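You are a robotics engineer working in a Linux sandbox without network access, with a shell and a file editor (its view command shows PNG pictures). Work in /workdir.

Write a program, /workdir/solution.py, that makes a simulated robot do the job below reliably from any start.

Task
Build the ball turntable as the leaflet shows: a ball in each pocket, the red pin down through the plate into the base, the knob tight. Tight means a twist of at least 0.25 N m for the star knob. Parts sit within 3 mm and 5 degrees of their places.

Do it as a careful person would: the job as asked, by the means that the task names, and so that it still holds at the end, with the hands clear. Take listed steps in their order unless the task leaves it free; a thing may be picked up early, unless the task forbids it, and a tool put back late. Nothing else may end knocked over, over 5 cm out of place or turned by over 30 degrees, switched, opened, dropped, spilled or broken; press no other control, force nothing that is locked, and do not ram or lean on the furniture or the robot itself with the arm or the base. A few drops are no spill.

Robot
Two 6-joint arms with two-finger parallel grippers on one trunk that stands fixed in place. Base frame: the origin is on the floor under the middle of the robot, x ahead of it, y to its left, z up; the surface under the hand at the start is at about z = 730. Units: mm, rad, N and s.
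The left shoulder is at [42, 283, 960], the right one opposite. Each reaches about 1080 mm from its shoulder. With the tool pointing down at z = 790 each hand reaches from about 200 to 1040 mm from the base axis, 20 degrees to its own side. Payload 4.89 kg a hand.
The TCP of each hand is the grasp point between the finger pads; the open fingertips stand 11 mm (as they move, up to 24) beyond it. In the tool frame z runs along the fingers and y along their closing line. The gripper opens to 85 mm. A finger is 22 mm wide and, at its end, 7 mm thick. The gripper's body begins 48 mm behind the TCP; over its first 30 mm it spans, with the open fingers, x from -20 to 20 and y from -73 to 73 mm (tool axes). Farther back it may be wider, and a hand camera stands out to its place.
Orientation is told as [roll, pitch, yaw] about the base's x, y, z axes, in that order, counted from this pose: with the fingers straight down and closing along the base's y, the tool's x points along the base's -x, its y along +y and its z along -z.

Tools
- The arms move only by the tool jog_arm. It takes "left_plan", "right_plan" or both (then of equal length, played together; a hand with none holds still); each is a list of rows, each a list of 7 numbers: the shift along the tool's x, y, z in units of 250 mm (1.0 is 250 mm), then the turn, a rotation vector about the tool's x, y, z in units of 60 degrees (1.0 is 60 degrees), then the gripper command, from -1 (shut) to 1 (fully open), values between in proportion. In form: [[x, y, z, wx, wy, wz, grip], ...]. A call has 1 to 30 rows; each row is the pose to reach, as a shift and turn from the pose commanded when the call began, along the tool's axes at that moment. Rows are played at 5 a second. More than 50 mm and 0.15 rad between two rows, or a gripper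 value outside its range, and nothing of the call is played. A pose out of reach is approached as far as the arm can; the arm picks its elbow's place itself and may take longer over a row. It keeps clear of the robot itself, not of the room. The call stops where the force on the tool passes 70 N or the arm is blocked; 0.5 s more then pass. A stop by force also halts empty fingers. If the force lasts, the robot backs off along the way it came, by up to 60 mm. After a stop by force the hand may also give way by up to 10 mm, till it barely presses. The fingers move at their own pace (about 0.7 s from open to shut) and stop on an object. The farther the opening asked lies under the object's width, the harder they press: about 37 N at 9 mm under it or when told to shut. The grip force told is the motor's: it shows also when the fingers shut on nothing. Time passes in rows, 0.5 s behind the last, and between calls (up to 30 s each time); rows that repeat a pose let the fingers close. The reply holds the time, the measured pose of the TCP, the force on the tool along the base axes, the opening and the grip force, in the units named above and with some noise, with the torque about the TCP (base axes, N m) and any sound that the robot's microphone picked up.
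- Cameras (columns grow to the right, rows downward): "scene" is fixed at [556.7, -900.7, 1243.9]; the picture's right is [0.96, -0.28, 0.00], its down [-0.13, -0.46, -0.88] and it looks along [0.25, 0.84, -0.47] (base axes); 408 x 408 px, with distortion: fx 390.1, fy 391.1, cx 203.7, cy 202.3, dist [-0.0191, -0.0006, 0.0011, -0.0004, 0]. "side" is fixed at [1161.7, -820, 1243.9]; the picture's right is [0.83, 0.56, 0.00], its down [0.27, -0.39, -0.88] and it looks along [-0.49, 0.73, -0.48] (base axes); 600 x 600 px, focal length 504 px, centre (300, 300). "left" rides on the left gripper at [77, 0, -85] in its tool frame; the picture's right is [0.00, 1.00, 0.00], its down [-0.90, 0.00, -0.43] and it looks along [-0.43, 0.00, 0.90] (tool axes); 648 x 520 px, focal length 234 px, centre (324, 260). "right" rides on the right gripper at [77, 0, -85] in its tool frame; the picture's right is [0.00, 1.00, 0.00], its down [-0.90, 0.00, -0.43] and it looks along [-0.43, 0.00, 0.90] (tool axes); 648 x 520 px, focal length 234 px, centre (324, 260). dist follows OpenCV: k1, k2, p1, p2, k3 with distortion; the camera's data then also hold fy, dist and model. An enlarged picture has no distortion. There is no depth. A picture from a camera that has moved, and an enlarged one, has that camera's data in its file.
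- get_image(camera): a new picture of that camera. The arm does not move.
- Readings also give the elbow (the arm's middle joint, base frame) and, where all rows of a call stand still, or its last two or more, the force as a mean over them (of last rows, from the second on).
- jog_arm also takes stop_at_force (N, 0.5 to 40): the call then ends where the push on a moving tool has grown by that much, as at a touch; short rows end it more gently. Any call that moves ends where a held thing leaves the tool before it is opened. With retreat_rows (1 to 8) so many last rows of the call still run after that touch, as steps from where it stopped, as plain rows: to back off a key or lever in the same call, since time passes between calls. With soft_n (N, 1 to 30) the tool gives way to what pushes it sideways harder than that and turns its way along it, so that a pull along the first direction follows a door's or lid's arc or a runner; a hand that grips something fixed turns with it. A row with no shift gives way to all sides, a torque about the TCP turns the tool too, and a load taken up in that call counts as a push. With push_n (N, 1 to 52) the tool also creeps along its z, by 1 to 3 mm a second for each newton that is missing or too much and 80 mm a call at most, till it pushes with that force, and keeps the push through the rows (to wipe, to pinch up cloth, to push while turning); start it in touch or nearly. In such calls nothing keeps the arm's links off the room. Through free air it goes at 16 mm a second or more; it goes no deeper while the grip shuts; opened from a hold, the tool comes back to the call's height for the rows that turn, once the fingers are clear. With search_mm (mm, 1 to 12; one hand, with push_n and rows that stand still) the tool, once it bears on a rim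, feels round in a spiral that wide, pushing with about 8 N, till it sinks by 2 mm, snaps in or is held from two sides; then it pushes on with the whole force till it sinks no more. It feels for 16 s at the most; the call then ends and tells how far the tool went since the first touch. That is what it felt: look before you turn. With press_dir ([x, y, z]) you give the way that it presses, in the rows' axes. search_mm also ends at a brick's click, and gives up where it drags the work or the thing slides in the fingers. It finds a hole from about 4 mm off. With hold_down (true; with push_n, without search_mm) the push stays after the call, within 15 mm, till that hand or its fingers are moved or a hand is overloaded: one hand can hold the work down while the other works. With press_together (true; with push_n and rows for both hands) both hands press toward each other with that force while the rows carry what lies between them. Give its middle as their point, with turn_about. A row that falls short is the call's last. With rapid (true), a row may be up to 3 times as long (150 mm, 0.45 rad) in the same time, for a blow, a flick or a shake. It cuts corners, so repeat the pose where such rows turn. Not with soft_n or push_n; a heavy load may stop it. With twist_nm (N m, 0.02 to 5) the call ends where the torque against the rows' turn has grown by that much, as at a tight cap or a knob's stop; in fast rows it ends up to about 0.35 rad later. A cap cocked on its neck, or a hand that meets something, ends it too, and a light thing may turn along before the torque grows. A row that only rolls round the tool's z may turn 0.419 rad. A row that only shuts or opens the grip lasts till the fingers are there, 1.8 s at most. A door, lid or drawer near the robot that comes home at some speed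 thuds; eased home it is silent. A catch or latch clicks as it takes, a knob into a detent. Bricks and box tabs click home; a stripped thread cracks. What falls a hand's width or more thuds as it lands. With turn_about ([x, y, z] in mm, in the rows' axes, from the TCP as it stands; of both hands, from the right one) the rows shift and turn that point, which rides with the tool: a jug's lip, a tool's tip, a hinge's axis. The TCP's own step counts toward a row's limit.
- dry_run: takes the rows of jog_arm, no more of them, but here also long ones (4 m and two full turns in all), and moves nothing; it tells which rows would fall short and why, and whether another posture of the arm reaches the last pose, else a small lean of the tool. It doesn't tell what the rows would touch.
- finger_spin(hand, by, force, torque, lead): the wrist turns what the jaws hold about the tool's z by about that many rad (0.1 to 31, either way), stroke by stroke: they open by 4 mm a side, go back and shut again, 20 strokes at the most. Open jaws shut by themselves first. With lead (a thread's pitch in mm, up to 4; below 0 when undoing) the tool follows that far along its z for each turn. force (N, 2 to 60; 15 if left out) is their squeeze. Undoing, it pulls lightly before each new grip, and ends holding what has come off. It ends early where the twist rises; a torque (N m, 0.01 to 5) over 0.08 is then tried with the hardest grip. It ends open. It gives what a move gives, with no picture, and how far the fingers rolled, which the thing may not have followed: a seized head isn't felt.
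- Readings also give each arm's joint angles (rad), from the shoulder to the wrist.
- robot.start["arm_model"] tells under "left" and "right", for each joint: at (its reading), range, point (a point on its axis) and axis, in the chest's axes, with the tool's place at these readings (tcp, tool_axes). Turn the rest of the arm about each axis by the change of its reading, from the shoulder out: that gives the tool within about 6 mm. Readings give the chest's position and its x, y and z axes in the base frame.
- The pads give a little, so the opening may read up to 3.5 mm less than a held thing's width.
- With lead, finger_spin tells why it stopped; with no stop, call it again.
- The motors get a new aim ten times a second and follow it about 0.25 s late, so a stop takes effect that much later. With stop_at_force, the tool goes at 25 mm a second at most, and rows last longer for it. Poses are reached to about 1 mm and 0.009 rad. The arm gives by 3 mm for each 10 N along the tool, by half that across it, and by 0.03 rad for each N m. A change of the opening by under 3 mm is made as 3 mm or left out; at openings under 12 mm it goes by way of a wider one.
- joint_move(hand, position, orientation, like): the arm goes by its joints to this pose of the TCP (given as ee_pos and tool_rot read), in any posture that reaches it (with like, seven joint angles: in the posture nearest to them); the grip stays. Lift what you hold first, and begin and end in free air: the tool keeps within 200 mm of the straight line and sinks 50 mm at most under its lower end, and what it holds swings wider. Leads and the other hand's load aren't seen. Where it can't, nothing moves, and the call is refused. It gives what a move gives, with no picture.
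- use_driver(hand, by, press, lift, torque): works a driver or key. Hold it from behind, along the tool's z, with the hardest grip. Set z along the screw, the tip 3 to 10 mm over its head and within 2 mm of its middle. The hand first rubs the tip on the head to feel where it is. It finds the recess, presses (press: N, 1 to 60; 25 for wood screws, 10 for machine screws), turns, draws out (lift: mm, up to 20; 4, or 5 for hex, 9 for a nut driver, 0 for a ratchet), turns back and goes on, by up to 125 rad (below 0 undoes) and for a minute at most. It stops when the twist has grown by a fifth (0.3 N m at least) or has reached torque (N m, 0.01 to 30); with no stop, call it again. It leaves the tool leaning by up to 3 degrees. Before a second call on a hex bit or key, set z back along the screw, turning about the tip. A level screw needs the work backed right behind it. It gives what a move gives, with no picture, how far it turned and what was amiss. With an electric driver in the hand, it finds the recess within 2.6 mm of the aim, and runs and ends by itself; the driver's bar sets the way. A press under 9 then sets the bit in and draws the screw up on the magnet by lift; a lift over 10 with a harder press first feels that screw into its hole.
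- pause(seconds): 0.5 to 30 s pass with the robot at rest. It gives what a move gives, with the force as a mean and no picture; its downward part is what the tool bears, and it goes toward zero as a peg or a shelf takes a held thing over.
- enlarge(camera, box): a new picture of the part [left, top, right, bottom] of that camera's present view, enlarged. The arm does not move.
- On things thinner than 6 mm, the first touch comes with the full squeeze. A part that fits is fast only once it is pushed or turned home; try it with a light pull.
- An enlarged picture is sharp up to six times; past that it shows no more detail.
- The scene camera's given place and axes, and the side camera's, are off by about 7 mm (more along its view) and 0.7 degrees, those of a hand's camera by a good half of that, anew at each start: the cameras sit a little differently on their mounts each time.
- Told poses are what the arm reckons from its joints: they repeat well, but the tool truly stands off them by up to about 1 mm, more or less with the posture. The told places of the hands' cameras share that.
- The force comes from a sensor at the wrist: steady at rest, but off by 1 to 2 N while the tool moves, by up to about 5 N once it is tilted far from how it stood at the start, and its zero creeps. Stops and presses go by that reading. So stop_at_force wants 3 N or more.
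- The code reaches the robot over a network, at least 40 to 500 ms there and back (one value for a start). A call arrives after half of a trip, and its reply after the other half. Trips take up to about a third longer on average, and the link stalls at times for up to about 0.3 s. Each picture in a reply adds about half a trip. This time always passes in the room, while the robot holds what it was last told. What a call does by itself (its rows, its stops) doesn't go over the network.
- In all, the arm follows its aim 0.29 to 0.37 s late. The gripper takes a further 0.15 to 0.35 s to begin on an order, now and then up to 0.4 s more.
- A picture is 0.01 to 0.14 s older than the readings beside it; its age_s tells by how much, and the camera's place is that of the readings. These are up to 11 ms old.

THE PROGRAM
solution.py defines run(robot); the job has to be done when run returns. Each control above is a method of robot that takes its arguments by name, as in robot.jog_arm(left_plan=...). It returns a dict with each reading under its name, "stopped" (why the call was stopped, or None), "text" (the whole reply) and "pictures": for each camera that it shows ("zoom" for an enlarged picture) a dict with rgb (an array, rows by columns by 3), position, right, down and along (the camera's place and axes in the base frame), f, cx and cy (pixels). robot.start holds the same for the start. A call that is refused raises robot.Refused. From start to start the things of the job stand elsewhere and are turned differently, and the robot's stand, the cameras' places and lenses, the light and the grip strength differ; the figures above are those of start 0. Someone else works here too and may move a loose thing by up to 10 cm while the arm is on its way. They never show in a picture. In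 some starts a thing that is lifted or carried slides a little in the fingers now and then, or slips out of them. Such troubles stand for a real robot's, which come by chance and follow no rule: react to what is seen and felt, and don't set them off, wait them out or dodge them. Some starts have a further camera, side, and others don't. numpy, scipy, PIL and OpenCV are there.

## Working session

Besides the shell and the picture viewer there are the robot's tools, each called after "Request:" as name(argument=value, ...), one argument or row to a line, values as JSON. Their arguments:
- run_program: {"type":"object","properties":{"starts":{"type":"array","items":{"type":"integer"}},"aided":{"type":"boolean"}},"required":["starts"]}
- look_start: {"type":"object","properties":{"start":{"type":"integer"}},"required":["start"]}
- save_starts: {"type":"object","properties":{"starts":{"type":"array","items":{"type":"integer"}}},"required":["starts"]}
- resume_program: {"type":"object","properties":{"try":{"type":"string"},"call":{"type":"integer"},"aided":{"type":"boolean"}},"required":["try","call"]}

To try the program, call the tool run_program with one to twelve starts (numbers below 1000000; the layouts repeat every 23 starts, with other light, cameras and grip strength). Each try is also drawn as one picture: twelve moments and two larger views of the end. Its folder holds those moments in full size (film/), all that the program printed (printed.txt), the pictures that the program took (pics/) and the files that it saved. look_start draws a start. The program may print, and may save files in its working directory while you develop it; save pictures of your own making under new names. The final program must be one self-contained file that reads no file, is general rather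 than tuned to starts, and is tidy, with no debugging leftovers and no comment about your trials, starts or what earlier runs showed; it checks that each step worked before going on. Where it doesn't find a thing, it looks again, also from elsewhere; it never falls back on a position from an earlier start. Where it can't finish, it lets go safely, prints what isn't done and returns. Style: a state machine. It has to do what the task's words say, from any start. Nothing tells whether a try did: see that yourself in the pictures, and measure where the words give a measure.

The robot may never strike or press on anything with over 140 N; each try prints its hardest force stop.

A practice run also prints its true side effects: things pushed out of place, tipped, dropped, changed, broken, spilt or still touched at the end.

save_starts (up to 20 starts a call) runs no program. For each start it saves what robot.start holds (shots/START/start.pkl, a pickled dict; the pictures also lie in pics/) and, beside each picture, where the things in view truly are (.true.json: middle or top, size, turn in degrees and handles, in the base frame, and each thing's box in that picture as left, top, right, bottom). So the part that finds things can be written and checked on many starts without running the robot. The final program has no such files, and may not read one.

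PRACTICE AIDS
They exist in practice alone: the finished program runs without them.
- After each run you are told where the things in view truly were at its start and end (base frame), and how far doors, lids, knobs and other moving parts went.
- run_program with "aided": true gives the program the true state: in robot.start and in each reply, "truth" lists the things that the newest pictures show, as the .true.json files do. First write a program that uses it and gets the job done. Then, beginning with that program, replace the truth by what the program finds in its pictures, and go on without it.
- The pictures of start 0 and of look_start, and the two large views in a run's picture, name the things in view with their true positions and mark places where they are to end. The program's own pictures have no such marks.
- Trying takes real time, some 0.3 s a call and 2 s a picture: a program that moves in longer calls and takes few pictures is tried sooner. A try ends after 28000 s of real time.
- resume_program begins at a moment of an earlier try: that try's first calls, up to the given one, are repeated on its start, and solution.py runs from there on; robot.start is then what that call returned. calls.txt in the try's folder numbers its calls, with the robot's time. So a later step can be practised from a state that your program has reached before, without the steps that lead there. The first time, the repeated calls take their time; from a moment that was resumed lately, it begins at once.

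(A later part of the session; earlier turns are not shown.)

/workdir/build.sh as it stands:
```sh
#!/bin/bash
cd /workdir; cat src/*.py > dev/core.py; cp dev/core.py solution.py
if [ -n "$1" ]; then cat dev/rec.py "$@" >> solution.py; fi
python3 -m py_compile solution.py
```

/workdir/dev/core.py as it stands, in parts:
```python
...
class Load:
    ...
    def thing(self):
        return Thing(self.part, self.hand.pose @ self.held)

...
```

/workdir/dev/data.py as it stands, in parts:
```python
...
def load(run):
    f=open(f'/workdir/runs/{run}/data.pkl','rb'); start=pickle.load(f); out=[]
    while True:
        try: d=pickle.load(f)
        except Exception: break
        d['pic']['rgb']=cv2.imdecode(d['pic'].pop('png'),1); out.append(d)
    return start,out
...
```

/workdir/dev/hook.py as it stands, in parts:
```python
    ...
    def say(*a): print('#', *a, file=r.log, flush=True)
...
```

```bash
cd /workdir && cat src/60_plan.py src/65_bench.py
```

```text
# ---------------------------------------------------------------------------- planning grips

YAWS = np.arange(0, 360, 10) * DEG
LEANS = np.arange(0, 46, 5) * DEG
MOST_LEAN = 50.5 * DEG


def clearance(pose, openings, obstacles):
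    """The gap between the hand, at any of these openings, and the obstacle points.

    It is below zero where they overlap.
    """
    local = pose.inner(obstacles)
    gaps = [30.0]
    for opening in openings:
        for low, high in zip(*gripper_boxes(opening)):
            beyond = np.maximum(low - local, local - high)
            gap = length(np.maximum(beyond, 0)) + np.minimum(beyond.max(axis=1), 0)
            gaps.append(gap.min(initial=30.0))
    return min(gaps)


def lowest(pose, opening):
    return pose.outer(box_corners(*gripper_boxes(opening)))[..., 2].min()


def open_for(part):
    """The opening with which the fingers come down round a part."""
    return part.width + (12.0 if part is BALL else 18.0)


def let_go_of(part):
    return part.width + (4.5 if part is BALL else 10.0)


def cheapest(options, extra_cost):
    """The best of (cost, option) pairs, where a costly check may add to each cost; or None."""
    best, best_cost = None, np.inf
    for cost, option in sorted(options, key=lambda pair: pair[0]):
        if cost >= best_cost:
            break
        cost += extra_cost(option)
        if cost < best_cost:
            best, best_cost = option, cost
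    return best


def effort(hand, pose):
    """A cost that prefers fingers straight down, the wrist mid-range and the elbow bent."""
    return (np.arccos(min(1.0, -pose.axis[2])) / (5 * DEG) + 0.5 * hand.posture(pose)[1] ** 2
            + max(0.0, 25 - hand.spare_reach(pose)) / 10)


def workable(hand, pose):
    return (-pose.axis[2] > np.cos(MOST_LEAN) and hand.reaches(pose)
            and hand.reaches(pose.raised_to(CRUISE), SPARE_REACH / 2))


def grip_rotations(hand, thing):
    """Turns of the tool in which the fingers close across the thing's axis, and about level."""
    outward = hand.outward(thing.grip_point)
    if thing.part is BALL:
        return [tool_rotation(yaw, lean, outward) for yaw in outward + YAWS for lean in LEANS]
    yaws = np.arange(15, 360, 30) * DEG if thing.part is KNOB else outward - thing.pose.yaw + YAWS
    rotations = [thing.pose.rot @ tool_rotation(yaw, lean, yaw)
                 for yaw in yaws for lean in np.arange(-180, 180, 5) * DEG]
    return [rot for rot in rotations if -rot[2, 2] > np.cos(MOST_LEAN) and abs(rot[2, 1]) < 0.3]


def depth_over(normal, height, rot, sideways, opening):
    """How far the fingertips can pass a point that is `height` over a floor with this normal."""
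    slope_x, slope_y, slope_z = normal @ rot
    room = height - HALF_PAD * abs(slope_x) - sideways * slope_x - (opening / 2 + 8) * abs(slope_y)
    return room / -slope_z if slope_z < 0 else np.inf


def grip_poses(hand, thing):
    """Poses of the tool that would hold the thing, each with a cost."""
    part, point = thing.part, thing.grip_point
    least, best = part.grip_depths
    floors = [(thing.pose.axis, part.grip_height - part.grip_floor)]
    if thing.fallen:
        floors.append((UP, point[2] - thing.bottom - 1.0))
    offsets = [0, -4, 4, -7.5, 7.5] if thing.fallen or part in (BALL, WASHER) else [0]
    for rot, sideways in product(grip_rotations(hand, thing), offsets):
        depth = min(best, *(depth_over(*floor, rot, sideways, open_for(part)) for floor in floors))
        pose = Pose(point - rot @ [sideways, 0.0, fingertip(part.width) - depth], rot)
        if depth >= least and workable(hand, pose):
            yield effort(hand, pose) + sideways ** 2 / 8 + best - depth, pose


def release_poses(hand, part, held, foot):
    """Poses of the tool that stand the held part at `foot`, each with a cost.

    A part that is held from its underside can't be stood upright; it is laid on its side.
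    """
    outward, rest, cost = hand.outward(foot), Pose(np.zeros(3)), 0.0
    if part is BALL:
        centre = held.outer(BALL_RADIUS * UP)
        rotations = [tool_rotation(yaw, lean, outward) for yaw in outward + YAWS for lean in LEANS[:6]]
        poses = [Pose(foot + BALL_RADIUS * UP - rot @ centre, rot) for rot in rotations]
    else:
        if held.axis[2] > 0:
            side = np.cross(held.axis, [0.0, -np.sign(held.axis[0]), 0.0]) @ held.rot
            rest, cost = Pose(part.width / 2 * UP, turn(swing(side, UP))), 50.0
        poses = [upright(foot, yaw) @ rest @ held.inverse() for yaw in np.arange(0, 360, 5) * DEG]
    return [(cost + effort(hand, pose), pose) for pose in poses if workable(hand, pose)]


def plan_grip(hands, thing, obstacles, destination, most_slant, least_gap):
    """A hand and a pose to take the thing with, such that it can go to the destination.

    The fingers slant against the thing's axis by `most_slant` at the most.
    """
    part = thing.part
    obstacles = obstacles[apart(obstacles, thing.grip_point) < 140]
    onward = {}

    def extra_cost(option):
        hand, pose = option
        held = pose.inverse() @ thing.pose
        key = (hand.name, 0 if part is BALL else tuple(held.axis.round(2)))
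        if key not in onward:
            releases = release_poses(hand, part, held, destination)
            onward[key] = min((cost for cost, _ in releases), default=np.inf)
        if onward[key] == np.inf or lowest(pose, open_for(part)) < TABLE + 1.5:
            return np.inf
        gap = clearance(pose, (open_for(part), part.width), obstacles)
        return onward[key] + (np.inf if gap < least_gap else max(0.0, 7 - gap) ** 2 / 2)

    return cheapest([(cost, (hand, pose)) for hand in hands for cost, pose in grip_poses(hand, thing)
                     if -pose.axis @ thing.pose.axis >= np.cos(most_slant)], extra_cost)


def plan_release(hand, part, held, feet, obstacles, preference=lambda pose: 0.0):
    """The index of one of the places `feet`, and the pose in which to let the part go there.

    Where the fingers have no room at the very bottom, it is let go from just above.
    """
    drops = np.arange(0.0, 12.5, 1.5) if part in (BALL, WASHER) else [0.0]
    options = [(cost + preference(pose) + 1.5 * drop, (index, pose.shifted(drop * UP)))
               for index, foot in enumerate(feet) for cost, pose in release_poses(hand, part, held, foot)
               for drop in drops]
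    obstacles = obstacles[apart(obstacles, np.mean(feet, axis=0)) < 180]

    def extra_cost(option):
        pose = option[1]
        near = obstacles[obstacles[:, 2] > lowest(pose, part.width) - 3]
        gap = clearance(pose, (let_go_of(part), part.width), near)
        if gap < 0.7 or lowest(pose, part.width) < TABLE - 3:
            return np.inf
        return 2 * max(0.0, 2.5 - gap)

    return cheapest(options, extra_cost)


# ---------------------------------------------------------------------------- what is where

FLAT = np.array([5.0, 5.0, 0.0, 0.0, 0.0, 0.0])
SEATS = {CAGE: BASE_TOP, BALL: BASE_TOP, PLATE: PLATE_SEAT, PIN: PIN_SEAT, WASHER: WASHER_SEAT,
         KNOB: KNOB_SEAT}


class Bench:
    """The turntable as far as it is built, and what else is on the table."""

    def __init__(self):
        self.base = None
        self.fitted = {}            # part: thing, for all but the balls
        self.filled = set()         # numbers of the pockets with a ball
        self.loose = []             # things that wait on the table
        self.doubted = []           # things that could not be taken where they seemed to be
        self.clutter = np.zeros((0, 3))

    def missing(self, part):
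        """How many of this part are yet to be fitted."""
        return len(POCKETS) - len(self.filled) if part is BALL else int(part not in self.fitted)

    def waiting(self, part):
        return [thing for thing in self.loose if thing.part is part]

    def on_spindle(self, height):
        return self.base.pose.pos + height * UP

    def seat(self, part):
        """Where the foot of a part is to be."""
        return self.base.pose.outer(SEATS[part] * UP + (INDEX_HOLE if part is PIN else 0.0))

    def pocket(self, number):
        return at_height(self.fitted[CAGE].pose.outer(POCKETS[number]), TABLE + BASE_TOP)

    def rims(self):
        """Points round the turntable, to frame a picture."""
        return self.base.pose.outer(np.vstack([circle(75.0, z, 12) for z in (0.0, PLATE_SEAT + PLATE_DISC)]))

    def things(self):
        balls = [Thing(BALL, upright(self.pocket(number))) for number in self.filled]
        return [self.base, *self.fitted.values(), *balls, *self.loose]

    def obstacles(self, but=None):
        surfaces = [surface(thing) for thing in self.things() if thing is not but]
        return np.vstack([self.clutter] + surfaces)

    def free_spot(self, part):
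        """A bare place on the table, on the robot's side of the turntable."""
        obstacles, base = self.obstacles(), self.base.pose.pos
        spots = [base + distance * heading(angle) for distance in (140, 170, 200, 230)
                 for angle in np.radians(np.arange(80, 281, 10))]
        spots = [spot for spot in spots if spot[0] > TABLE_EDGE + part.radius + 30]
        return max(spots, key=lambda spot: min(apart(obstacles, spot).min(), part.radius + 45)
                   - 0.05 * apart(spot, base - [150, 0, 0]))

    def see_table(self, views):
        """Finds the parts that wait on the table."""
        self.loose = []
        for part in (CAGE, PLATE, PIN, WASHER, KNOB, BALL):
            count = self.missing(part)
            doubts = [thing.pose.pos for thing in self.doubted if thing.part is part]
            found = find(part, views, self.things(), count) if count else []
            self.loose += [thing for thing in found
                           if all(apart(thing.pose.pos, doubt) > 6 for doubt in doubts)][:count]

    def see_clutter(self, views):
        """Finds what else is in the way. What a thing rests on hides the room round it."""
        points = clutter(views, self.things())
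        for thing in self.loose:
            if thing.bottom > TABLE + 5:
                points = points[(apart(points, thing.grip_point) > 39) | (points[:, 2] < TABLE + 5)]
        self.clutter = points

    def outlines(self, eye):
        """The outlines of what is built so far that are centred on the spindle."""
        if PLATE in self.fitted:
            top, lines = PLATE_SEAT, plate_outlines(eye - PLATE_SEAT * UP)[:2]
        elif CAGE in self.fitted:
            top, lines = BASE_TOP, cage_outlines(eye - BASE_TOP * UP)[:2]
        else:
            return base_outlines(eye)
        lines = [Outline(line.points + top * UP, line.contrast, line.shown) for line in lines]
        return lines if PLATE in self.fitted else lines + [base_rim(eye)]

    def see_turntable(self, views, guess=None):
        """Brings the place of the turntable up to date."""
        guess = self.base.pose if guess is None else Pose(guess, self.base.pose.rot)
        seen = locate(BASE, views, guess, 12.0, FLAT, self.outlines)
        if seen.support < 0.35:
            raise Setback("the turntable is not where it was")
        shift = seen.pose.pos - self.base.pose.pos
        for thing in (self.base, *self.fitted.values()):
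            thing.pose = thing.pose.shifted(shift)

    def see_hole(self, views, thing):
        """Brings up to date how the base or the plate is turned."""
        pose = red_mark(views, thing.pose, BASE_MARK if thing is self.base else PLATE_MARK)
        if pose is None:
            raise Setback(f"the hole in the {thing.part.name} is not in sight")
        thing.pose = pose

    def see_side_mark(self, views):
        """The same for the base under the plate, if the mark on its side shows."""
        self.base.pose = red_mark(views, self.base.pose, SIDE_MARK) or self.base.pose

    def cage_outlines(self, eye):
        """The cage's outlines, with those of the balls where they hide their pockets."""
        top, foot, *pockets = cage_outlines(eye)
        for number in self.filled:
            ball, = ball_outlines(eye - POCKETS[number])
            pockets[number] = Outline(POCKETS[number] + ball.points[::4], -YELLOW)
        return [top, foot, *pockets]

    def see_cage(self, views):
        """Brings up to date how the cage is turned."""
        seen = locate(CAGE, views, self.fitted[CAGE].pose, 3.0, outlines=self.cage_outlines)
        if seen.support < 0.35:
            raise Setback("the cage is not where it was")
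        self.fitted[CAGE] = seen

    def see_pockets(self, views):
        """Brings up to date which pockets have a ball. Returns the numbers of those in sight."""
        self.see_cage(views)
        for view in views:
            view.hide(Thing(SPINDLE, self.base.pose))
        in_sight = set()
        for number in range(len(POCKETS)):
            verdicts = np.array([emptiness(view, self.pocket(number)) for view in views])
            if np.isfinite(verdicts).any():
                in_sight.add(number)
                (self.filled.add if np.nanmean(verdicts) < 0.5 else self.filled.discard)(number)
        return in_sight

    def see_seated(self, part, views):
        """Whether the part is on its seat; if so, it counts as fitted."""
        seen = locate(part, views, upright(self.seat(part)), 4.0, ANY_WAY)
        if seen.support < 0.42 or length((seen.pose.pos - self.seat(part)) / [2.5, 2.5, 2.0]) > 1:
            return False
        self.fitted[part] = Thing(part, upright(self.seat(part), seen.pose.yaw))
        return True
```

```bash
cd /workdir && cat src/70_job.py
```

```text
# ---------------------------------------------------------------------------- the job

# Where each camera stands for the survey: ahead, to its own side, height, and the tool's lean.
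SURVEY = [(645, 300, 1110, 10), (645, 60, 1110, 10), (800, 60, 1030, 16), (800, 300, 1030, 16)]
# Views of the base for the calibration: distance, then the wrist's roll, lean and aside in degrees.
CALIBRATION = [(195, -90, 0, 0), (280, -20, 0, 35), (210, 0, 35, 0), (240, 20, 0, -35), (195, 90, 0, 0)]
# Views of a place where a part may have fallen: the wrist's roll and lean in degrees.
CLOSE_UPS = [(-70, 0), (0, 25), (70, 0)]
IN_HAND = np.array([3.0, 0.3, 3.0, 0.004, 0.06, 0.1])
THREAD_PITCH = 1.5
TIGHTENING_TORQUE = 0.6     # N m; the twist peaks higher than what stays, and 0.25 must stay
SETBACKS_A_STEP = 7


@dataclass
class Load:
    """A part in the fingers."""
    hand: Hand
    part: Part
    held: Pose          # in the tool's frame
    tries: int = 0

    @property
    def thing(self):
        return Thing(self.part, self.hand.pose @ self.held)

    @property
    def gripped(self):
        return self.part.width - 5 < self.hand.width < self.part.width + 4.5

    def check(self):
        if not self.gripped:
            raise Setback(f"the fingers don't hold the {self.part.name}")

    def carry_height(self, pose):
        """The height at which the tool, turned as in this pose, takes the part over the spindle."""
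        overhang = pose.pos[2] - Thing(self.part, pose @ self.held).bottom
        return max(CRUISE, TABLE + SPINDLE_TOP + 10 + overhang)

    def see(self):
        """Brings up to date how the part sits in the fingers, for it may have slid."""
        self.check()
        hand, part = self.hand, self.part
        view = hand.look_at(self.thing.pose.outer(np.outer([0, part.height], UP)), part.radius + 14)
        pad = self.held.outer(part.grip_height * UP)

        def seen(x, z, tilt):
            slide = Pose(pad + [x, 0, z], turn([0, tilt * DEG, 0])) @ Pose(-pad)
            guess = hand.pose @ slide @ self.held
            return fit(part.outlines, [view], guess, IN_HAND, 4.0, hand.pose.rot, part.grip_height)

        pose, support = seen(0, 0, 0)
        if support < 0.65:
            slides = product((0, -6, 6), (0, -6, 6), (0, -8, 8, -16, 16, -24, 24))
            pose, support = max((seen(*slide) for slide in slides), key=lambda result: result[1])
        if support > 0.45:
            self.held = hand.pose.inverse() @ pose

    def standing_at(self, foot):
        """The tool's pose, turned as little as may be, in which the part stands at `foot`."""
        rot = turn(swing((self.hand.aim @ self.held).axis, UP)) @ self.hand.aim.rot
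        return Pose(foot - rot @ self.held.pos, rot)

    def look_past(self, target, margin):
        view = self.hand.look_at(target, margin)
        view.hide(self.thing)
        return view


class Job:
    """The state machine. Each state is a method that returns the next state."""

    def __init__(self, robot):
        self.robot = robot
        self.hands = [Hand(robot, "left"), Hand(robot, "right")]
        self.bench = Bench()
        self.load = None
        self.busy = self.hands[0]   # the hand that was used last
        self.overview = []          # the views of the last survey
        self.surveys = 0
        self.setbacks = 0           # since the last step that worked
        self.done = set()           # the states without a part that have had their turn

    def run(self):
        state = self.survey
        while state and self.setbacks < SETBACKS_A_STEP:
            try:
                state = state()
            except (Setback, self.robot.Refused) as trouble:
                print(f"{state.__name__}: {trouble}")
                self.setbacks += 1
                state = self.recover
        if state:
            self.give_up()

    def plan(self):
        """The leaflet's steps in their order: parts to fit, and states."""
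        return [CAGE, BALL, self.count_balls, PLATE, self.line_up_holes, PIN, WASHER, KNOB,
                self.tighten, self.straighten_pin]

    def to_do(self):
        return [step for step in self.plan()
                if (self.bench.missing(step) if isinstance(step, Part) else step not in self.done)]

    def part_due(self):
        """The part that is to be fitted now, if that is the next step."""
        return next((step for step in self.to_do()[:1] if isinstance(step, Part)), None)

    def next_step(self):
        if self.part_due():
            return self.take
        return next(iter(self.to_do()), self.finish)

    def worked(self, state=None):
        self.setbacks = 0
        self.done.add(state)
        return self.next_step

    def fitter(self, part):
        return {CAGE: self.fit_disc, BALL: self.fit_ball, PLATE: self.fit_disc, PIN: self.fit_pin,
                WASHER: self.fit_washer, KNOB: self.start_knob}[part]

    def use(self, hand):
        """Gets the other arm out of the way."""
        for other in self.hands:
            if other is not hand:
                other.park()
        self.busy = hand
        return hand

    def main_hand(self):
        """The hand that works on the spindle with its fingers straight down."""
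        pose = Pose(self.bench.on_spindle(100.0), POINTING_DOWN)
        return max(self.hands, key=lambda hand: hand.spare_reach(pose))

    # -- looking round

    def survey(self):
        bench, views = self.bench, []
        shift = 45.0 * heading(2.4 * self.surveys) * (self.surveys > 0)
        self.surveys += 1
        for hand in self.hands:
            self.use(hand).set_opening(FULL_OPENING)
            for ahead, aside, height, lean in SURVEY:
                rot = tool_rotation(0.0, lean * DEG)
                camera = shift + [ahead, np.sign(hand.shoulder[1]) * aside - 50.0, height]
                hand.travel(hand.within_reach(Pose(camera - rot @ CAMERA, rot)))
                views.append(hand.look([104, 0, 544, 353]))
        scores = rim_scores(PLATE, views, PLATE_SEAT) if PLATE in bench.fitted else rim_scores(BASE, views, 0.0)
        place = MAP[np.unravel_index(scores.argmax(), scores.shape)]
        if bench.base is None:
            if scores.max() < 0.1:
                raise Setback("no base in sight")
            bench.base = Thing(BASE, self.calibrate_cameras(upright(place)))
            for view in views:
                view.correct(view.hand.mount_error, view.hand.frame_error)
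        else:
            bench.see_turntable(views, place)
        if CAGE in bench.fitted and PLATE not in bench.fitted:
            bench.see_pockets(self.pocket_views(self.main_hand()))
        bench.see_table(views)
        self.overview = views
        return self.search

    def search(self):
        """If the part that is due doesn't wait on the table, looks where it may have fallen."""
        bench, part = self.bench, self.part_due()
        if part and len(bench.waiting(part)) < bench.missing(part):
            places = [(place, hand) for place in suspects(part, self.overview, bench.things())
                      for hand in [max(self.hands, key=lambda hand: hand.margin_at(place))]
                      if hand.margin_at(place) > 0]
            for place, hand in places[:9]:
                views = [self.use(hand).inspect(place, part.radius + 25, 200.0, *np.radians(angles))
                         for angles in CLOSE_UPS]
                thing = locate_fallen(part, views, place).settled()
                if thing.support > 0.42:
                    bench.loose.append(thing)
                if len(bench.waiting(part)) == bench.missing(part):
                    break
        bench.see_clutter(self.overview)
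        return self.next_step

    def pocket_views(self, hand):
        """Two slanting views of the cage; between them they show every pocket."""
        self.use(hand)
        return [hand.inspect(self.bench.rims(), 5.0, 210.0, roll, 18 * DEG) for roll in (-0.8, 0.8)]

    def turntable_views(self, hand):
        """One view from the side and one from above, with the base's place brought up to date."""
        hand.opening = FULL_OPENING
        views = [hand.inspect(self.bench.rims(), 8.0, 220.0, lean=lean) for lean in (33 * DEG, 0.0)]
        self.bench.see_turntable(views)
        self.bench.see_side_mark(views[:1])
        return views

    def calibrate_cameras(self, base):
        """Finds how the hand cameras sit, and brings both arms to one frame, that of the base."""
        common = None
        for hand in reversed(self.hands):
            self.use(hand)
            views = [hand.inspect(base.outer(BASE_TOP * UP), 90.0, distance, *np.radians(angles))
                     for distance, *angles in CALIBRATION]
            result = calibrate(hand, views, base)
            if result is None:
                raise Setback("the views of the base don't agree")
            mount_error, seen = result
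            common = at_height(seen.pos, TABLE) if common is None else common
            hand.set_errors(mount_error, hand.frame_error + seen.pos - common)
        return upright(common)

    # -- taking and putting down

    def take(self):
        """Takes the part that is due; one that can't go straight to its seat is moved first."""
        bench, part = self.bench, self.part_due()
        things = sorted(bench.waiting(part), key=lambda thing: (not thing.fallen, -thing.pose.pos[1]))
        if not things:
            raise Setback(f"no {part.name} in sight")
        hands = [self.main_hand()] if part is KNOB else self.hands
        slant = {KNOB: 0.5 * DEG, BALL: np.pi}.get(part, MOST_LEAN)
        routes = [(self.fitter(part), hands, bench.seat(part), slant),
                  (self.set_down, self.hands, bench.free_spot(part), np.pi)]
        for gap, (state, hands, goal, slant), thing in product((0.5, -2.0), routes, things):
            plan = plan_grip(hands, thing, bench.obstacles(but=thing), goal, slant, gap)
            if plan:
                self.pick_up(thing, *plan)
                return state
        bench.doubted += things
        raise Setback(f"no way to take the {part.name}")

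    def pick_up(self, thing, hand, pose):
        """Looks closely, grips the thing and lifts it."""
        bench, part = self.bench, thing.part
        self.use(hand).opening = open_for(part)
        bench.doubted.append(thing)
        above = max(12.0, part.height - part.grip_floor + 8)
        for height, radius in ((CRUISE, 12.0), (pose.pos[2] + above, 4.0)):
            hand.travel(pose.raised_to(height), min(CRUISE, height))
            view = hand.look_at(thing.middle, part.radius + 2 * radius)
            seen = locate(part, [view], thing.pose, radius)
            if seen.support < 0.35:
                raise Setback(f"the {part.name} is not where it was")
            if not thing.fallen:
                moved = seen.pose if part.period else Pose(seen.pose.pos, thing.pose.rot)
                pose, thing.pose = moved @ thing.pose.inverse() @ pose, moved
        if hand.move(pose.raised_to(height), pose, step=5.0, stop_at_force=5.0):
            raise Setback(f"the fingers met something over the {part.name}")
        hand.set_opening(0.0)
        load = Load(hand, part, hand.pose.inverse() @ thing.pose)
        load.held.pos[1] -= load.held.outer(part.grip_height * UP)[1]
        load.check()
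        self.load = load
        bench.doubted.remove(thing)
        bench.loose.remove(thing)
        hand.move(pose.shifted(8 * UP), step=8.0)

    def hover(self, foot, preference=lambda pose: 0.0, stand_off=0.0):
        """Carries the load to above `foot`. Returns the pose in which to let it go.

        A load that will hide the turntable first stands off to the side, for a look at it.
        """
        bench, load, hand = self.bench, self.load, self.load.hand
        load.check()
        plan = plan_release(hand, load.part, load.held, [foot], bench.obstacles(), preference)
        if plan is None:
            raise Setback(f"no way to put the {load.part.name} down")
        release = plan[1]
        height = max(load.carry_height(pose) for pose in (hand.aim, release))
        above = release.raised_to(height)
        if stand_off:
            side = stand_off * unit(at_height(above.rot[:, 1], 0.0))
            aside = max(above.shifted(side), above.shifted(-side), key=lambda pose: (
                min(hand.spare_reach(pose), 10) - 0.01 * apart(pose.pos, hand.aim.pos)))
            hand.travel(aside, height, 30.0)
            bench.see_turntable([load.look_past(bench.on_spindle(BASE_TOP), 85.0)])
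        hand.travel(hand.within_reach(above), height, 30.0)
        return release

    def lower(self, entry, bottom):
        """Lowers the load in through `entry` until its foot is at `bottom`."""
        load, hand = self.load, self.load.hand
        first, last = load.standing_at(entry), load.standing_at(bottom)
        hand.move(first.shifted(4 * UP), step=8.0, stop_at_force=8.0)
        load.check()
        hand.move(last.shifted(-1.0 * UP), step=3.0, stop_at_force=8.0)
        load.check()
        if hand.pose.pos[2] > last.pos[2] + 2.5:
            hand.feel_in()
            load.check()
        short = hand.pose.pos[2] - last.pos[2]
        if short > 2.5:
            raise Setback(f"the {load.part.name} stops {short:.0f} mm short of its place")

    def let_go(self):
        hand, part = self.load.hand, self.load.part
        self.load = None
        hand.set_opening(let_go_of(part))
        hand.rise(max(CRUISE, hand.aim.pos[2] + 35))

    def set_down(self):
        """Stands the load on a bare place where it can be taken anew."""
        load, hand = self.load, self.load.hand
        if load.part is not BALL:
            load.see()
        pose = self.hover(self.bench.free_spot(load.part))
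        hand.move(pose.shifted(12 * UP), step=20.0, stop_at_force=8.0)
        hand.move(pose.shifted(-2 * UP), step=2.5, stop_at_force=3.0)
        self.let_go()
        self.setbacks += 1
        return self.survey

    def seated(self, part):
        """Looks from two sides whether the part is on its seat; after a setback, from others."""
        middle = self.bench.seat(part) + part.height / 2 * UP
        offset, lean = 0.7 * np.sin(2.0 * self.setbacks), 20 * DEG * (self.setbacks % 2)
        views = [self.busy.inspect(middle, part.radius + 15, 200.0, offset + roll, lean)
                 for roll in (-0.5, 0.5)]
        return self.bench.see_seated(part, views)

    def leave_seated(self):
        """Lets go of the load on its seat, and checks that it stays there."""
        part = self.load.part
        self.let_go()
        if not self.seated(part):
            raise Setback(f"the {part.name} is not on its seat")
        return self.worked()

    # -- the steps of the leaflet

    def fit_disc(self):
        """The cage or the plate goes over the spindle."""
        bench, part = self.bench, self.load.part
        self.hover(bench.seat(part), stand_off=part.radius + 62)
        self.load.see()
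        self.lower(bench.on_spindle(SPINDLE_TOP), bench.seat(part))
        return self.leave_seated()

    def fit_ball(self):
        bench, load, hand = self.bench, self.load, self.load.hand
        empty = sorted(set(range(len(POCKETS))) - bench.filled)
        plan = plan_release(hand, BALL, load.held, [bench.pocket(n) for n in empty], bench.obstacles())
        if plan is None:
            raise Setback("no way to put the ball down")
        number, pose = empty[plan[0]], plan[1]
        planned = bench.pocket(number)
        hand.travel(hand.within_reach(pose.raised_to(CRUISE)), step=30.0)
        load.check()
        bench.see_cage([load.look_past(bench.seat(BALL), 70.0)])
        pose = pose.shifted(bench.pocket(number) - planned)
        hand.move(pose.shifted(45 * UP), step=20.0)
        hand.move(pose, step=5.0, stop_at_force=4.0)
        load.check()
        if hand.pose.pos[2] > pose.pos[2] + 9:
            raise Setback("the ball stops short of its pocket")
        self.let_go()
        if number not in bench.see_pockets([hand.look_at(bench.seat(BALL), 70.0)]):
            bench.see_pockets(self.pocket_views(hand))
        if number not in bench.filled:
            raise Setback("the ball is not in its pocket")
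        return self.worked()

    def count_balls(self):
        """A last look at the pockets and at the base's hole, before the plate covers them."""
        bench, views = self.bench, self.pocket_views(self.main_hand())
        bench.see_turntable(views)
        bench.see_hole(views, bench.base)
        if len(bench.see_pockets(views) & bench.filled) < len(POCKETS):
            raise Setback("not every pocket shows a ball")
        return self.worked(self.count_balls)

    def line_up_holes(self):
        """Turns the plate by its hub until its hole is over that of the base."""
        bench, hand = self.bench, self.use(self.main_hand())
        plate = bench.fitted[PLATE]
        for _ in range(4):
            bench.see_hole(self.turntable_views(hand), plate)
            angle = wrap(bench.base.pose.yaw - plate.pose.yaw)
            if abs(angle) < 1.0 * DEG:
                return self.worked(self.line_up_holes)
            point = plate.pose.pos + (PLATE.grip_floor + 1 + fingertip(PLATE.width)) * UP
            start, end = (Pose(point, tool_rotation(hand.outward(point) + k * angle / 2)) for k in (-1, 1))
            self.grip_in_place(hand, PLATE, start)
            hand.play(hand.line(start, end, 5.0, 0.08) + [end] * 3)
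            hand.set_opening(let_go_of(PLATE))
            hand.rise()
        raise Setback("the holes don't line up")

    def grip_in_place(self, hand, part, pose):
        hand.opening = open_for(part) + 16
        hand.travel(pose.raised_to(CRUISE + 10), CRUISE + 10)
        if hand.move(pose, step=5.0, stop_at_force=5.0):
            raise Setback(f"the fingers met something over the {part.name}")
        hand.set_opening(0.0)
        Load(hand, part, pose).check()

    def fit_pin(self):
        """The pin goes into the plate's hole, takes the plate along to the base's, and goes down."""
        bench, load, plate = self.bench, self.load, self.bench.fitted[PLATE]
        self.hover(bench.seat(PIN))
        load.see()
        views = [load.look_past(bench.rims(), 8.0)]
        bench.see_turntable(views)
        bench.see_side_mark(views)
        bench.see_hole(views, plate)
        if abs(wrap(plate.pose.yaw - bench.base.pose.yaw)) > 10 * DEG:
            self.done.discard(self.line_up_holes)
            return self.set_down
        hole = plate.pose.outer(INDEX_HOLE + PLATE_DISC * UP)
        self.lower(hole, hole - 12 * UP)
        self.lower(bench.seat(PIN) + 10 * UP, bench.seat(PIN))
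        return self.leave_seated()

    def fit_washer(self):
        """The fingers reach below the washer, so it slides the last few mm down the spindle."""
        bench, load = self.bench, self.load
        self.hover(bench.seat(WASHER))
        load.see()
        bench.see_turntable([load.look_past(bench.seat(PLATE), 85.0)])
        overhang = -lowest(load.standing_at(np.zeros(3)), WASHER.width)
        self.lower(bench.on_spindle(SPINDLE_TOP), bench.seat(WASHER) + max(0.0, overhang + 1.5) * UP)
        return self.leave_seated()

    def start_knob(self):
        """Sets the knob on the thread and turns it on until it holds against a pull."""
        bench, load, hand = self.bench, self.load, self.load.hand
        self.hover(bench.on_spindle(SPINDLE_TOP), lambda pose: 3 * (hand.posture(pose)[1] - 2.4) ** 2)
        load.see()
        bench.see_turntable([load.look_past(bench.seat(PLATE), 85.0)])
        pose = load.standing_at(bench.on_spindle(SPINDLE_TOP))
        hand.move(pose.shifted(3 * UP), step=8.0, stop_at_force=8.0)
        weight = hand.weigh()
        hand.move(pose.shifted(-9 * UP), step=1.5, stop_at_force=4.0)
        load.check()
        for _ in range(2):
            hand.play([hand.aim @ upright(np.zeros(3), angle) for angle in np.arange(0.15, 2.5, 0.15)],
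                      push_n=4.0)
        down = hand.pose
        hand.play([down.shifted(3 * UP)] * 3)
        if hand.pose.pos[2] > down.pos[2] + 1.5 and hand.weigh() < weight + 2.5:
            raise Setback("the knob doesn't take the thread")
        bench.fitted[KNOB], self.load = load.thing, None
        hand.play([down] * 3)
        return self.worked()

    def tighten(self):
        bench, hand = self.bench, self.use(self.main_hand())
        if hand.grip_force < 5:
            point = bench.seat(KNOB) + (10 + fingertip(KNOB.width)) * UP
            self.grip_in_place(hand, KNOB, Pose(point, tool_rotation(hand.outward(point))))
        for _ in range(5):
            reply = self.robot.finger_spin(hand=hand.name, by=31.0, force=15.0,
                                           torque=TIGHTENING_TORQUE, lead=THREAD_PITCH)
            hand.follow(reply, lost_track=True)
            hand.opening = hand.width
            if reply["stopped"]:
                break
        hand.rise(CRUISE + 10)
        if "torque asked" not in (reply["stopped"] or ""):
            raise Setback(f"the knob doesn't come tight: {reply['stopped']}")
        if not self.seated(KNOB):
            raise Setback("the knob is not down on the washer")
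        return self.worked(self.tighten)

    def straighten_pin(self):
        """The knob may have dragged the plate along and tilted the pin; the fingers right it."""
        bench, hand = self.bench, self.use(self.main_hand())
        for _ in range(4):
            views = self.turntable_views(hand)
            place = Thing(PIN, Pose(bench.seat(PIN), bench.base.pose.rot))
            pin = locate(PIN, views, place.pose, 8.0, ANY_WAY)
            if pin.support > 0.35 and length(pin.grip_point - place.grip_point) < 1.7:
                return self.worked(self.straighten_pin)
            point = place.pose.pos + (PIN.grip_floor + 1 + fingertip(PIN.width)) * UP
            yaw = hand.outward(point) + wrap(place.pose.yaw - hand.outward(point), np.pi)
            self.grip_in_place(hand, PIN, Pose(point, tool_rotation(yaw)))
            hand.set_opening(let_go_of(PIN))
            hand.rise(CRUISE + 10)
        raise Setback("the pin doesn't stay upright")

    # -- ends and setbacks

    def recover(self):
        """Goes on with what a hand still holds; else gets the hands clear and looks afresh."""
        reply = self.robot.pause(seconds=1.0)
        for hand in self.hands:
            hand.follow(reply, lost_track=False)
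        load, part = self.load, self.part_due()
        if load and load.gripped:
            load.tries += 1
            load.hand.rise(load.carry_height(load.hand.aim))
            return self.fitter(load.part) if load.tries < 3 else self.set_down
        self.clear_hands()
        if self.bench.base and part not in (None, BALL) and self.seated(part):
            return self.worked()
        return self.survey

    def clear_hands(self):
        self.load = None
        for hand in self.hands:
            if hand.opening < hand.width - 2:
                hand.set_opening(min(hand.width + 8, FULL_OPENING))
            hand.rise(CRUISE + 10)

    def finish(self):
        for hand in self.hands:
            hand.park()
        print("The turntable is built.")

    def give_up(self):
        names = [f"fit the {step.name}" if isinstance(step, Part) else step.__name__.replace("_", " ")
                 for step in self.to_do()]
        print("Not done: " + ", ".join(names))
        try:
            if self.load and self.load.gripped:
                self.load.hand.rise(self.load.carry_height(self.load.hand.aim))
                self.set_down()
            self.clear_hands()
            for hand in self.hands:
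                hand.park()
        except (Setback, self.robot.Refused) as trouble:
            print(f"The hands stay where they are: {trouble}")


def run(robot):
    Job(robot).run()
```

```bash
cd /workdir && cat dev/rec.py dev/ev.sh dev/lg.sh dev/resume.py dev/edit.py; ls runs | tail -30; ls dev
```

```text
# ======== development hooks ========
import pickle, time, os, zlib
class Recorder:
    inject = None
    def __init__(s, robot):
        s.r = robot; s.start = robot.start; s.Refused = robot.Refused; s.n = 0; s.last = robot.start; s.tag = ''; s.h = 'right'
        s.log = open('log.txt', 'w'); s.f = open('data.pkl', 'wb'); s.truth = robot.start.get('truth'); s.t0 = time.time(); s.known = {}; s.rel = None
    def watch(s):
        load = s.job.load; held = None
        if load:
            c = [t for t in s.truth if t['name'] == NAMES[load.part.name]]
            h = load.hand; tool = Pose(np.array(s.last[h.name + '_ee_pos']) - h.frame_error, Rotation.from_euler('xyz', s.last[h.name + '_tool_rot']).as_matrix() @ POINTING_DOWN)
            if c:
                held = min(c, key=lambda t: length(t['centre'] - tool.pos)); rel = tool.inner(np.array(held['centre']))
                if s.rel is not None and s.rel[0] is load and length(rel - s.rel[1]) > 1.8: s.say('SLID', load.part.name, s.rel[1], '->', rel, held['centre'], 'tilt', held['tilt']); s.rel = None
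                if s.rel is None or s.rel[0] is not load: s.rel = (load, rel)
        for t in s.truth:
            c = np.array(t['centre']); old = s.known.setdefault(t['name'], [])
            if not old or min(length(c - o) for o in old) > 3:
                if t is not held and len(old) >= (8 if 'steel' in t['name'] else 1): s.say('MOVED', t['name'], t['centre'], t['yaw'], t['tilt'], 'last', old[-1] if 'steel' not in t['name'] else '')
                old.append(c)
    def __getattr__(s, name):
        def call(**kw):
            load = s.job.load
            if name == 'jog_arm' and load and s.inject and load.hand.name + '_plan' in kw: s.inject(s, load, kw[load.hand.name + '_plan'], kw)
            r = getattr(s.r, name)(**kw); s.n += 1
            if r.get('truth') is not None: s.truth = r['truth']
            opts = {k.replace('_plan', ''): (len(v) if k.endswith('plan') else v) for k, v in kw.items()}
            if 't' in r:
                s.last = r
                h = s.h = kw.get('hand') or ('left' if 'left_plan' in kw else 'right' if 'right_plan' in kw else s.h)
                extra = [l for l in r['text'].split('\n') if not l.startswith(('t:', 'left_', 'right_', 'chest', 'left joints', 'right joints', 'stopped'))]
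                print(s.n, r['t'], name.replace('jog_arm', ''), opts, r[h + '_ee_pos'], r[h + '_tool_rot'], 'F', r[h + '_ft_force'], 'M', r[h + '_moment'], 'w', r[h + '_width'], r[h + '_grip_force'], r['stopped'] or '', *[e for e in extra if e != r['stopped']], file=s.log, flush=True)
            else:
                print(s.n, name, s.tag, f'[{time.time() - s.t0:.0f}s]', file=s.log, flush=True)
            if r.get('truth') is not None: s.watch()
            load = s.job.load
            for k, p in (r.get('pictures') or {}).items():
                p = dict(p); p['png'] = cv2.imencode('.png', p.pop('rgb'))[1]
                pickle.dump(dict(n=s.n, tag=s.tag, camera=kw.get('camera'), pic=p, truth=r.get('truth'), last={k: v for k, v in s.last.items() if k not in ('pictures', 'truth', 'text')},
                                 err={h.name: (h.mount_error, h.frame_error) for h in s.hands}, load=load and (load.part.name, load.held.pos.copy(), load.held.rot.copy())), s.f); s.f.flush()
            return r
        return call
#!/bin/bash
# events of runs
for d in "$@"; do echo "== $d $(grep -c . runs/$d/calls.txt)"; grep -E '^# (PRINT|SLID|MOVED)' runs/$d/log.txt | grep -Ev 'MOVED steel ball \[(8[0-9][0-9]).0, [-0-9.]*, 7(59|60)|MOVED ball cage \[8[45]|MOVED (thrust washer|star knob) \[8[45]..., [-0-9.]*, (79|8)|SLID knob.* \[8[45]..., [-0-9.]*, 8[123]|MOVED index pin \[78' | cut -c3-170 | uniq -c | head -${N:-14}; done
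#!/bin/bash
# lg.sh RUN PATTERN BEFORE AFTER
grep -m${5:-1} -B${3:-8} -A${4:-3} -E "$2" runs/$1/log.txt | sed -E "s/ M \[[^]]*\]//; s/'(left|right)': //; s/stop_at_force/saf/; s/; the commanded.*//; s/ \[[0-9]+s\]//; s/array//; s/stopped in row/row/; s/the force on the tool changed by as much as was asked/TOUCH/" | cut -c1-${W:-170}
# usage: resume.py RUN N [STATE] [extra.py]  -> builds solution.py that resumes from the snapshot at call N
import sys,pickle,base64,subprocess
f=open(f'/workdir/runs/{sys.argv[1]}/snap.pkl','rb'); S=None
while True:
    try: d=pickle.load(f)
    except Exception: break
    if d['n']==int(sys.argv[2]): S=S or d
print(S['state'])
extra=[a for a in sys.argv[3:] if a.endswith('.py')]; st=[a for a in sys.argv[3:] if not a.endswith('.py')]
open('/workdir/dev/snap_.py','w').write(f"SNAP='{base64.b64encode(S['z']).decode()}'\nSTATE={(st or [None])[0]!r}\n")
subprocess.run(['/workdir/build.sh','dev/snap_.py',*extra,'dev/hook.py'])
def edit(p,*pairs):
    p='/workdir/src/'+p; s=open(p).read()
    for a,b in pairs:
        if isinstance(a,tuple): i=s.index(a[0]); j=s.index(a[1],i) if a[1] else len(s); s=s[:i]+b+s[j:]
        else:
            assert s.count(a)==1,(p,a,s.count(a)); s=s.replace(a,b)
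    open(p,'w').write(s)
013_start48
013_start49
013_start50
013_start51
013_start52
013_start53
013_start54
013_start55
013_start56
013_start57
014_start50
015_start69
015_start71
015_start72
015_start74
015_start76
015_start78
015_start80
016_start100
016_start101
016_start102
016_start103
016_start92
016_start93
016_start94
016_start95
016_start96
016_start97
016_start98
016_start99
cal0.pkl
cal0.py
cal1.py
collect.py
core.py
data.py
dims.py
edit.py
ev.sh
exlib.py
hook.py
hook7.py
hook8.py
lg.sh
mk7.py
mont.py
rec.py
resume.py
s7.pkl
snap_.py
t1.py
t2.py
t3.py
t_b.py
t_ball.py
t_d.py
t_e.py
t_f.py
t_g.py
t_h.py
t_i.py
t_j.py
t_k.py
t_k2.py
t_k3.py
t_l.py
t_m.py
t_n.py
t_o.py
t_p.py
t_p2.py
t_p3.py
t_q.py
t_r.py
t_s.py
t_w.py
t_w2.py
t_w3.py
t_w4.py
t_w5.py
t_x.py
x.py
```

```bash
cd /workdir && cat > dev/inj.py <<'EOF'
RNG = {}
def INJECT(r, load, rows, kw):
    if 'r' not in RNG:
        g = RNG['r'] = np.random.default_rng(int(abs(r.start['left_ee_pos'][0] * 100)))
        names = ['cage', 'plate', 'ball', 'ball', 'pin', 'pin', 'washer', 'washer', 'knob', 'knob']
        RNG['todo'] = {str(n): int(g.integers(0, 8)) if n == 'ball' else 0 for n in g.choice(names, 5, replace=False)}
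        r.say('PRINT todo', RNG['todo'])
    name = load.part.name
    if len(rows) >= 7 and not getattr(load, 'hit', 0) and name in RNG['todo']:
        load.hit = 1; RNG['todo'][name] -= 1
        if RNG['todo'][name] >= 0: return
        del RNG['todo'][name]
        k = int(RNG['r'].integers(0, max(1, len(rows) - 4)))
        for row in rows[k:k + 4]: row[6] = 2 * (load.part.width + 7) / 85 - 1
        r.say('PRINT INJECT', load.part.name, k, len(rows), load.thing.middle)
EOF
./build.sh dev/inj.py dev/hook.py && echo ok
```

```text
ok
```

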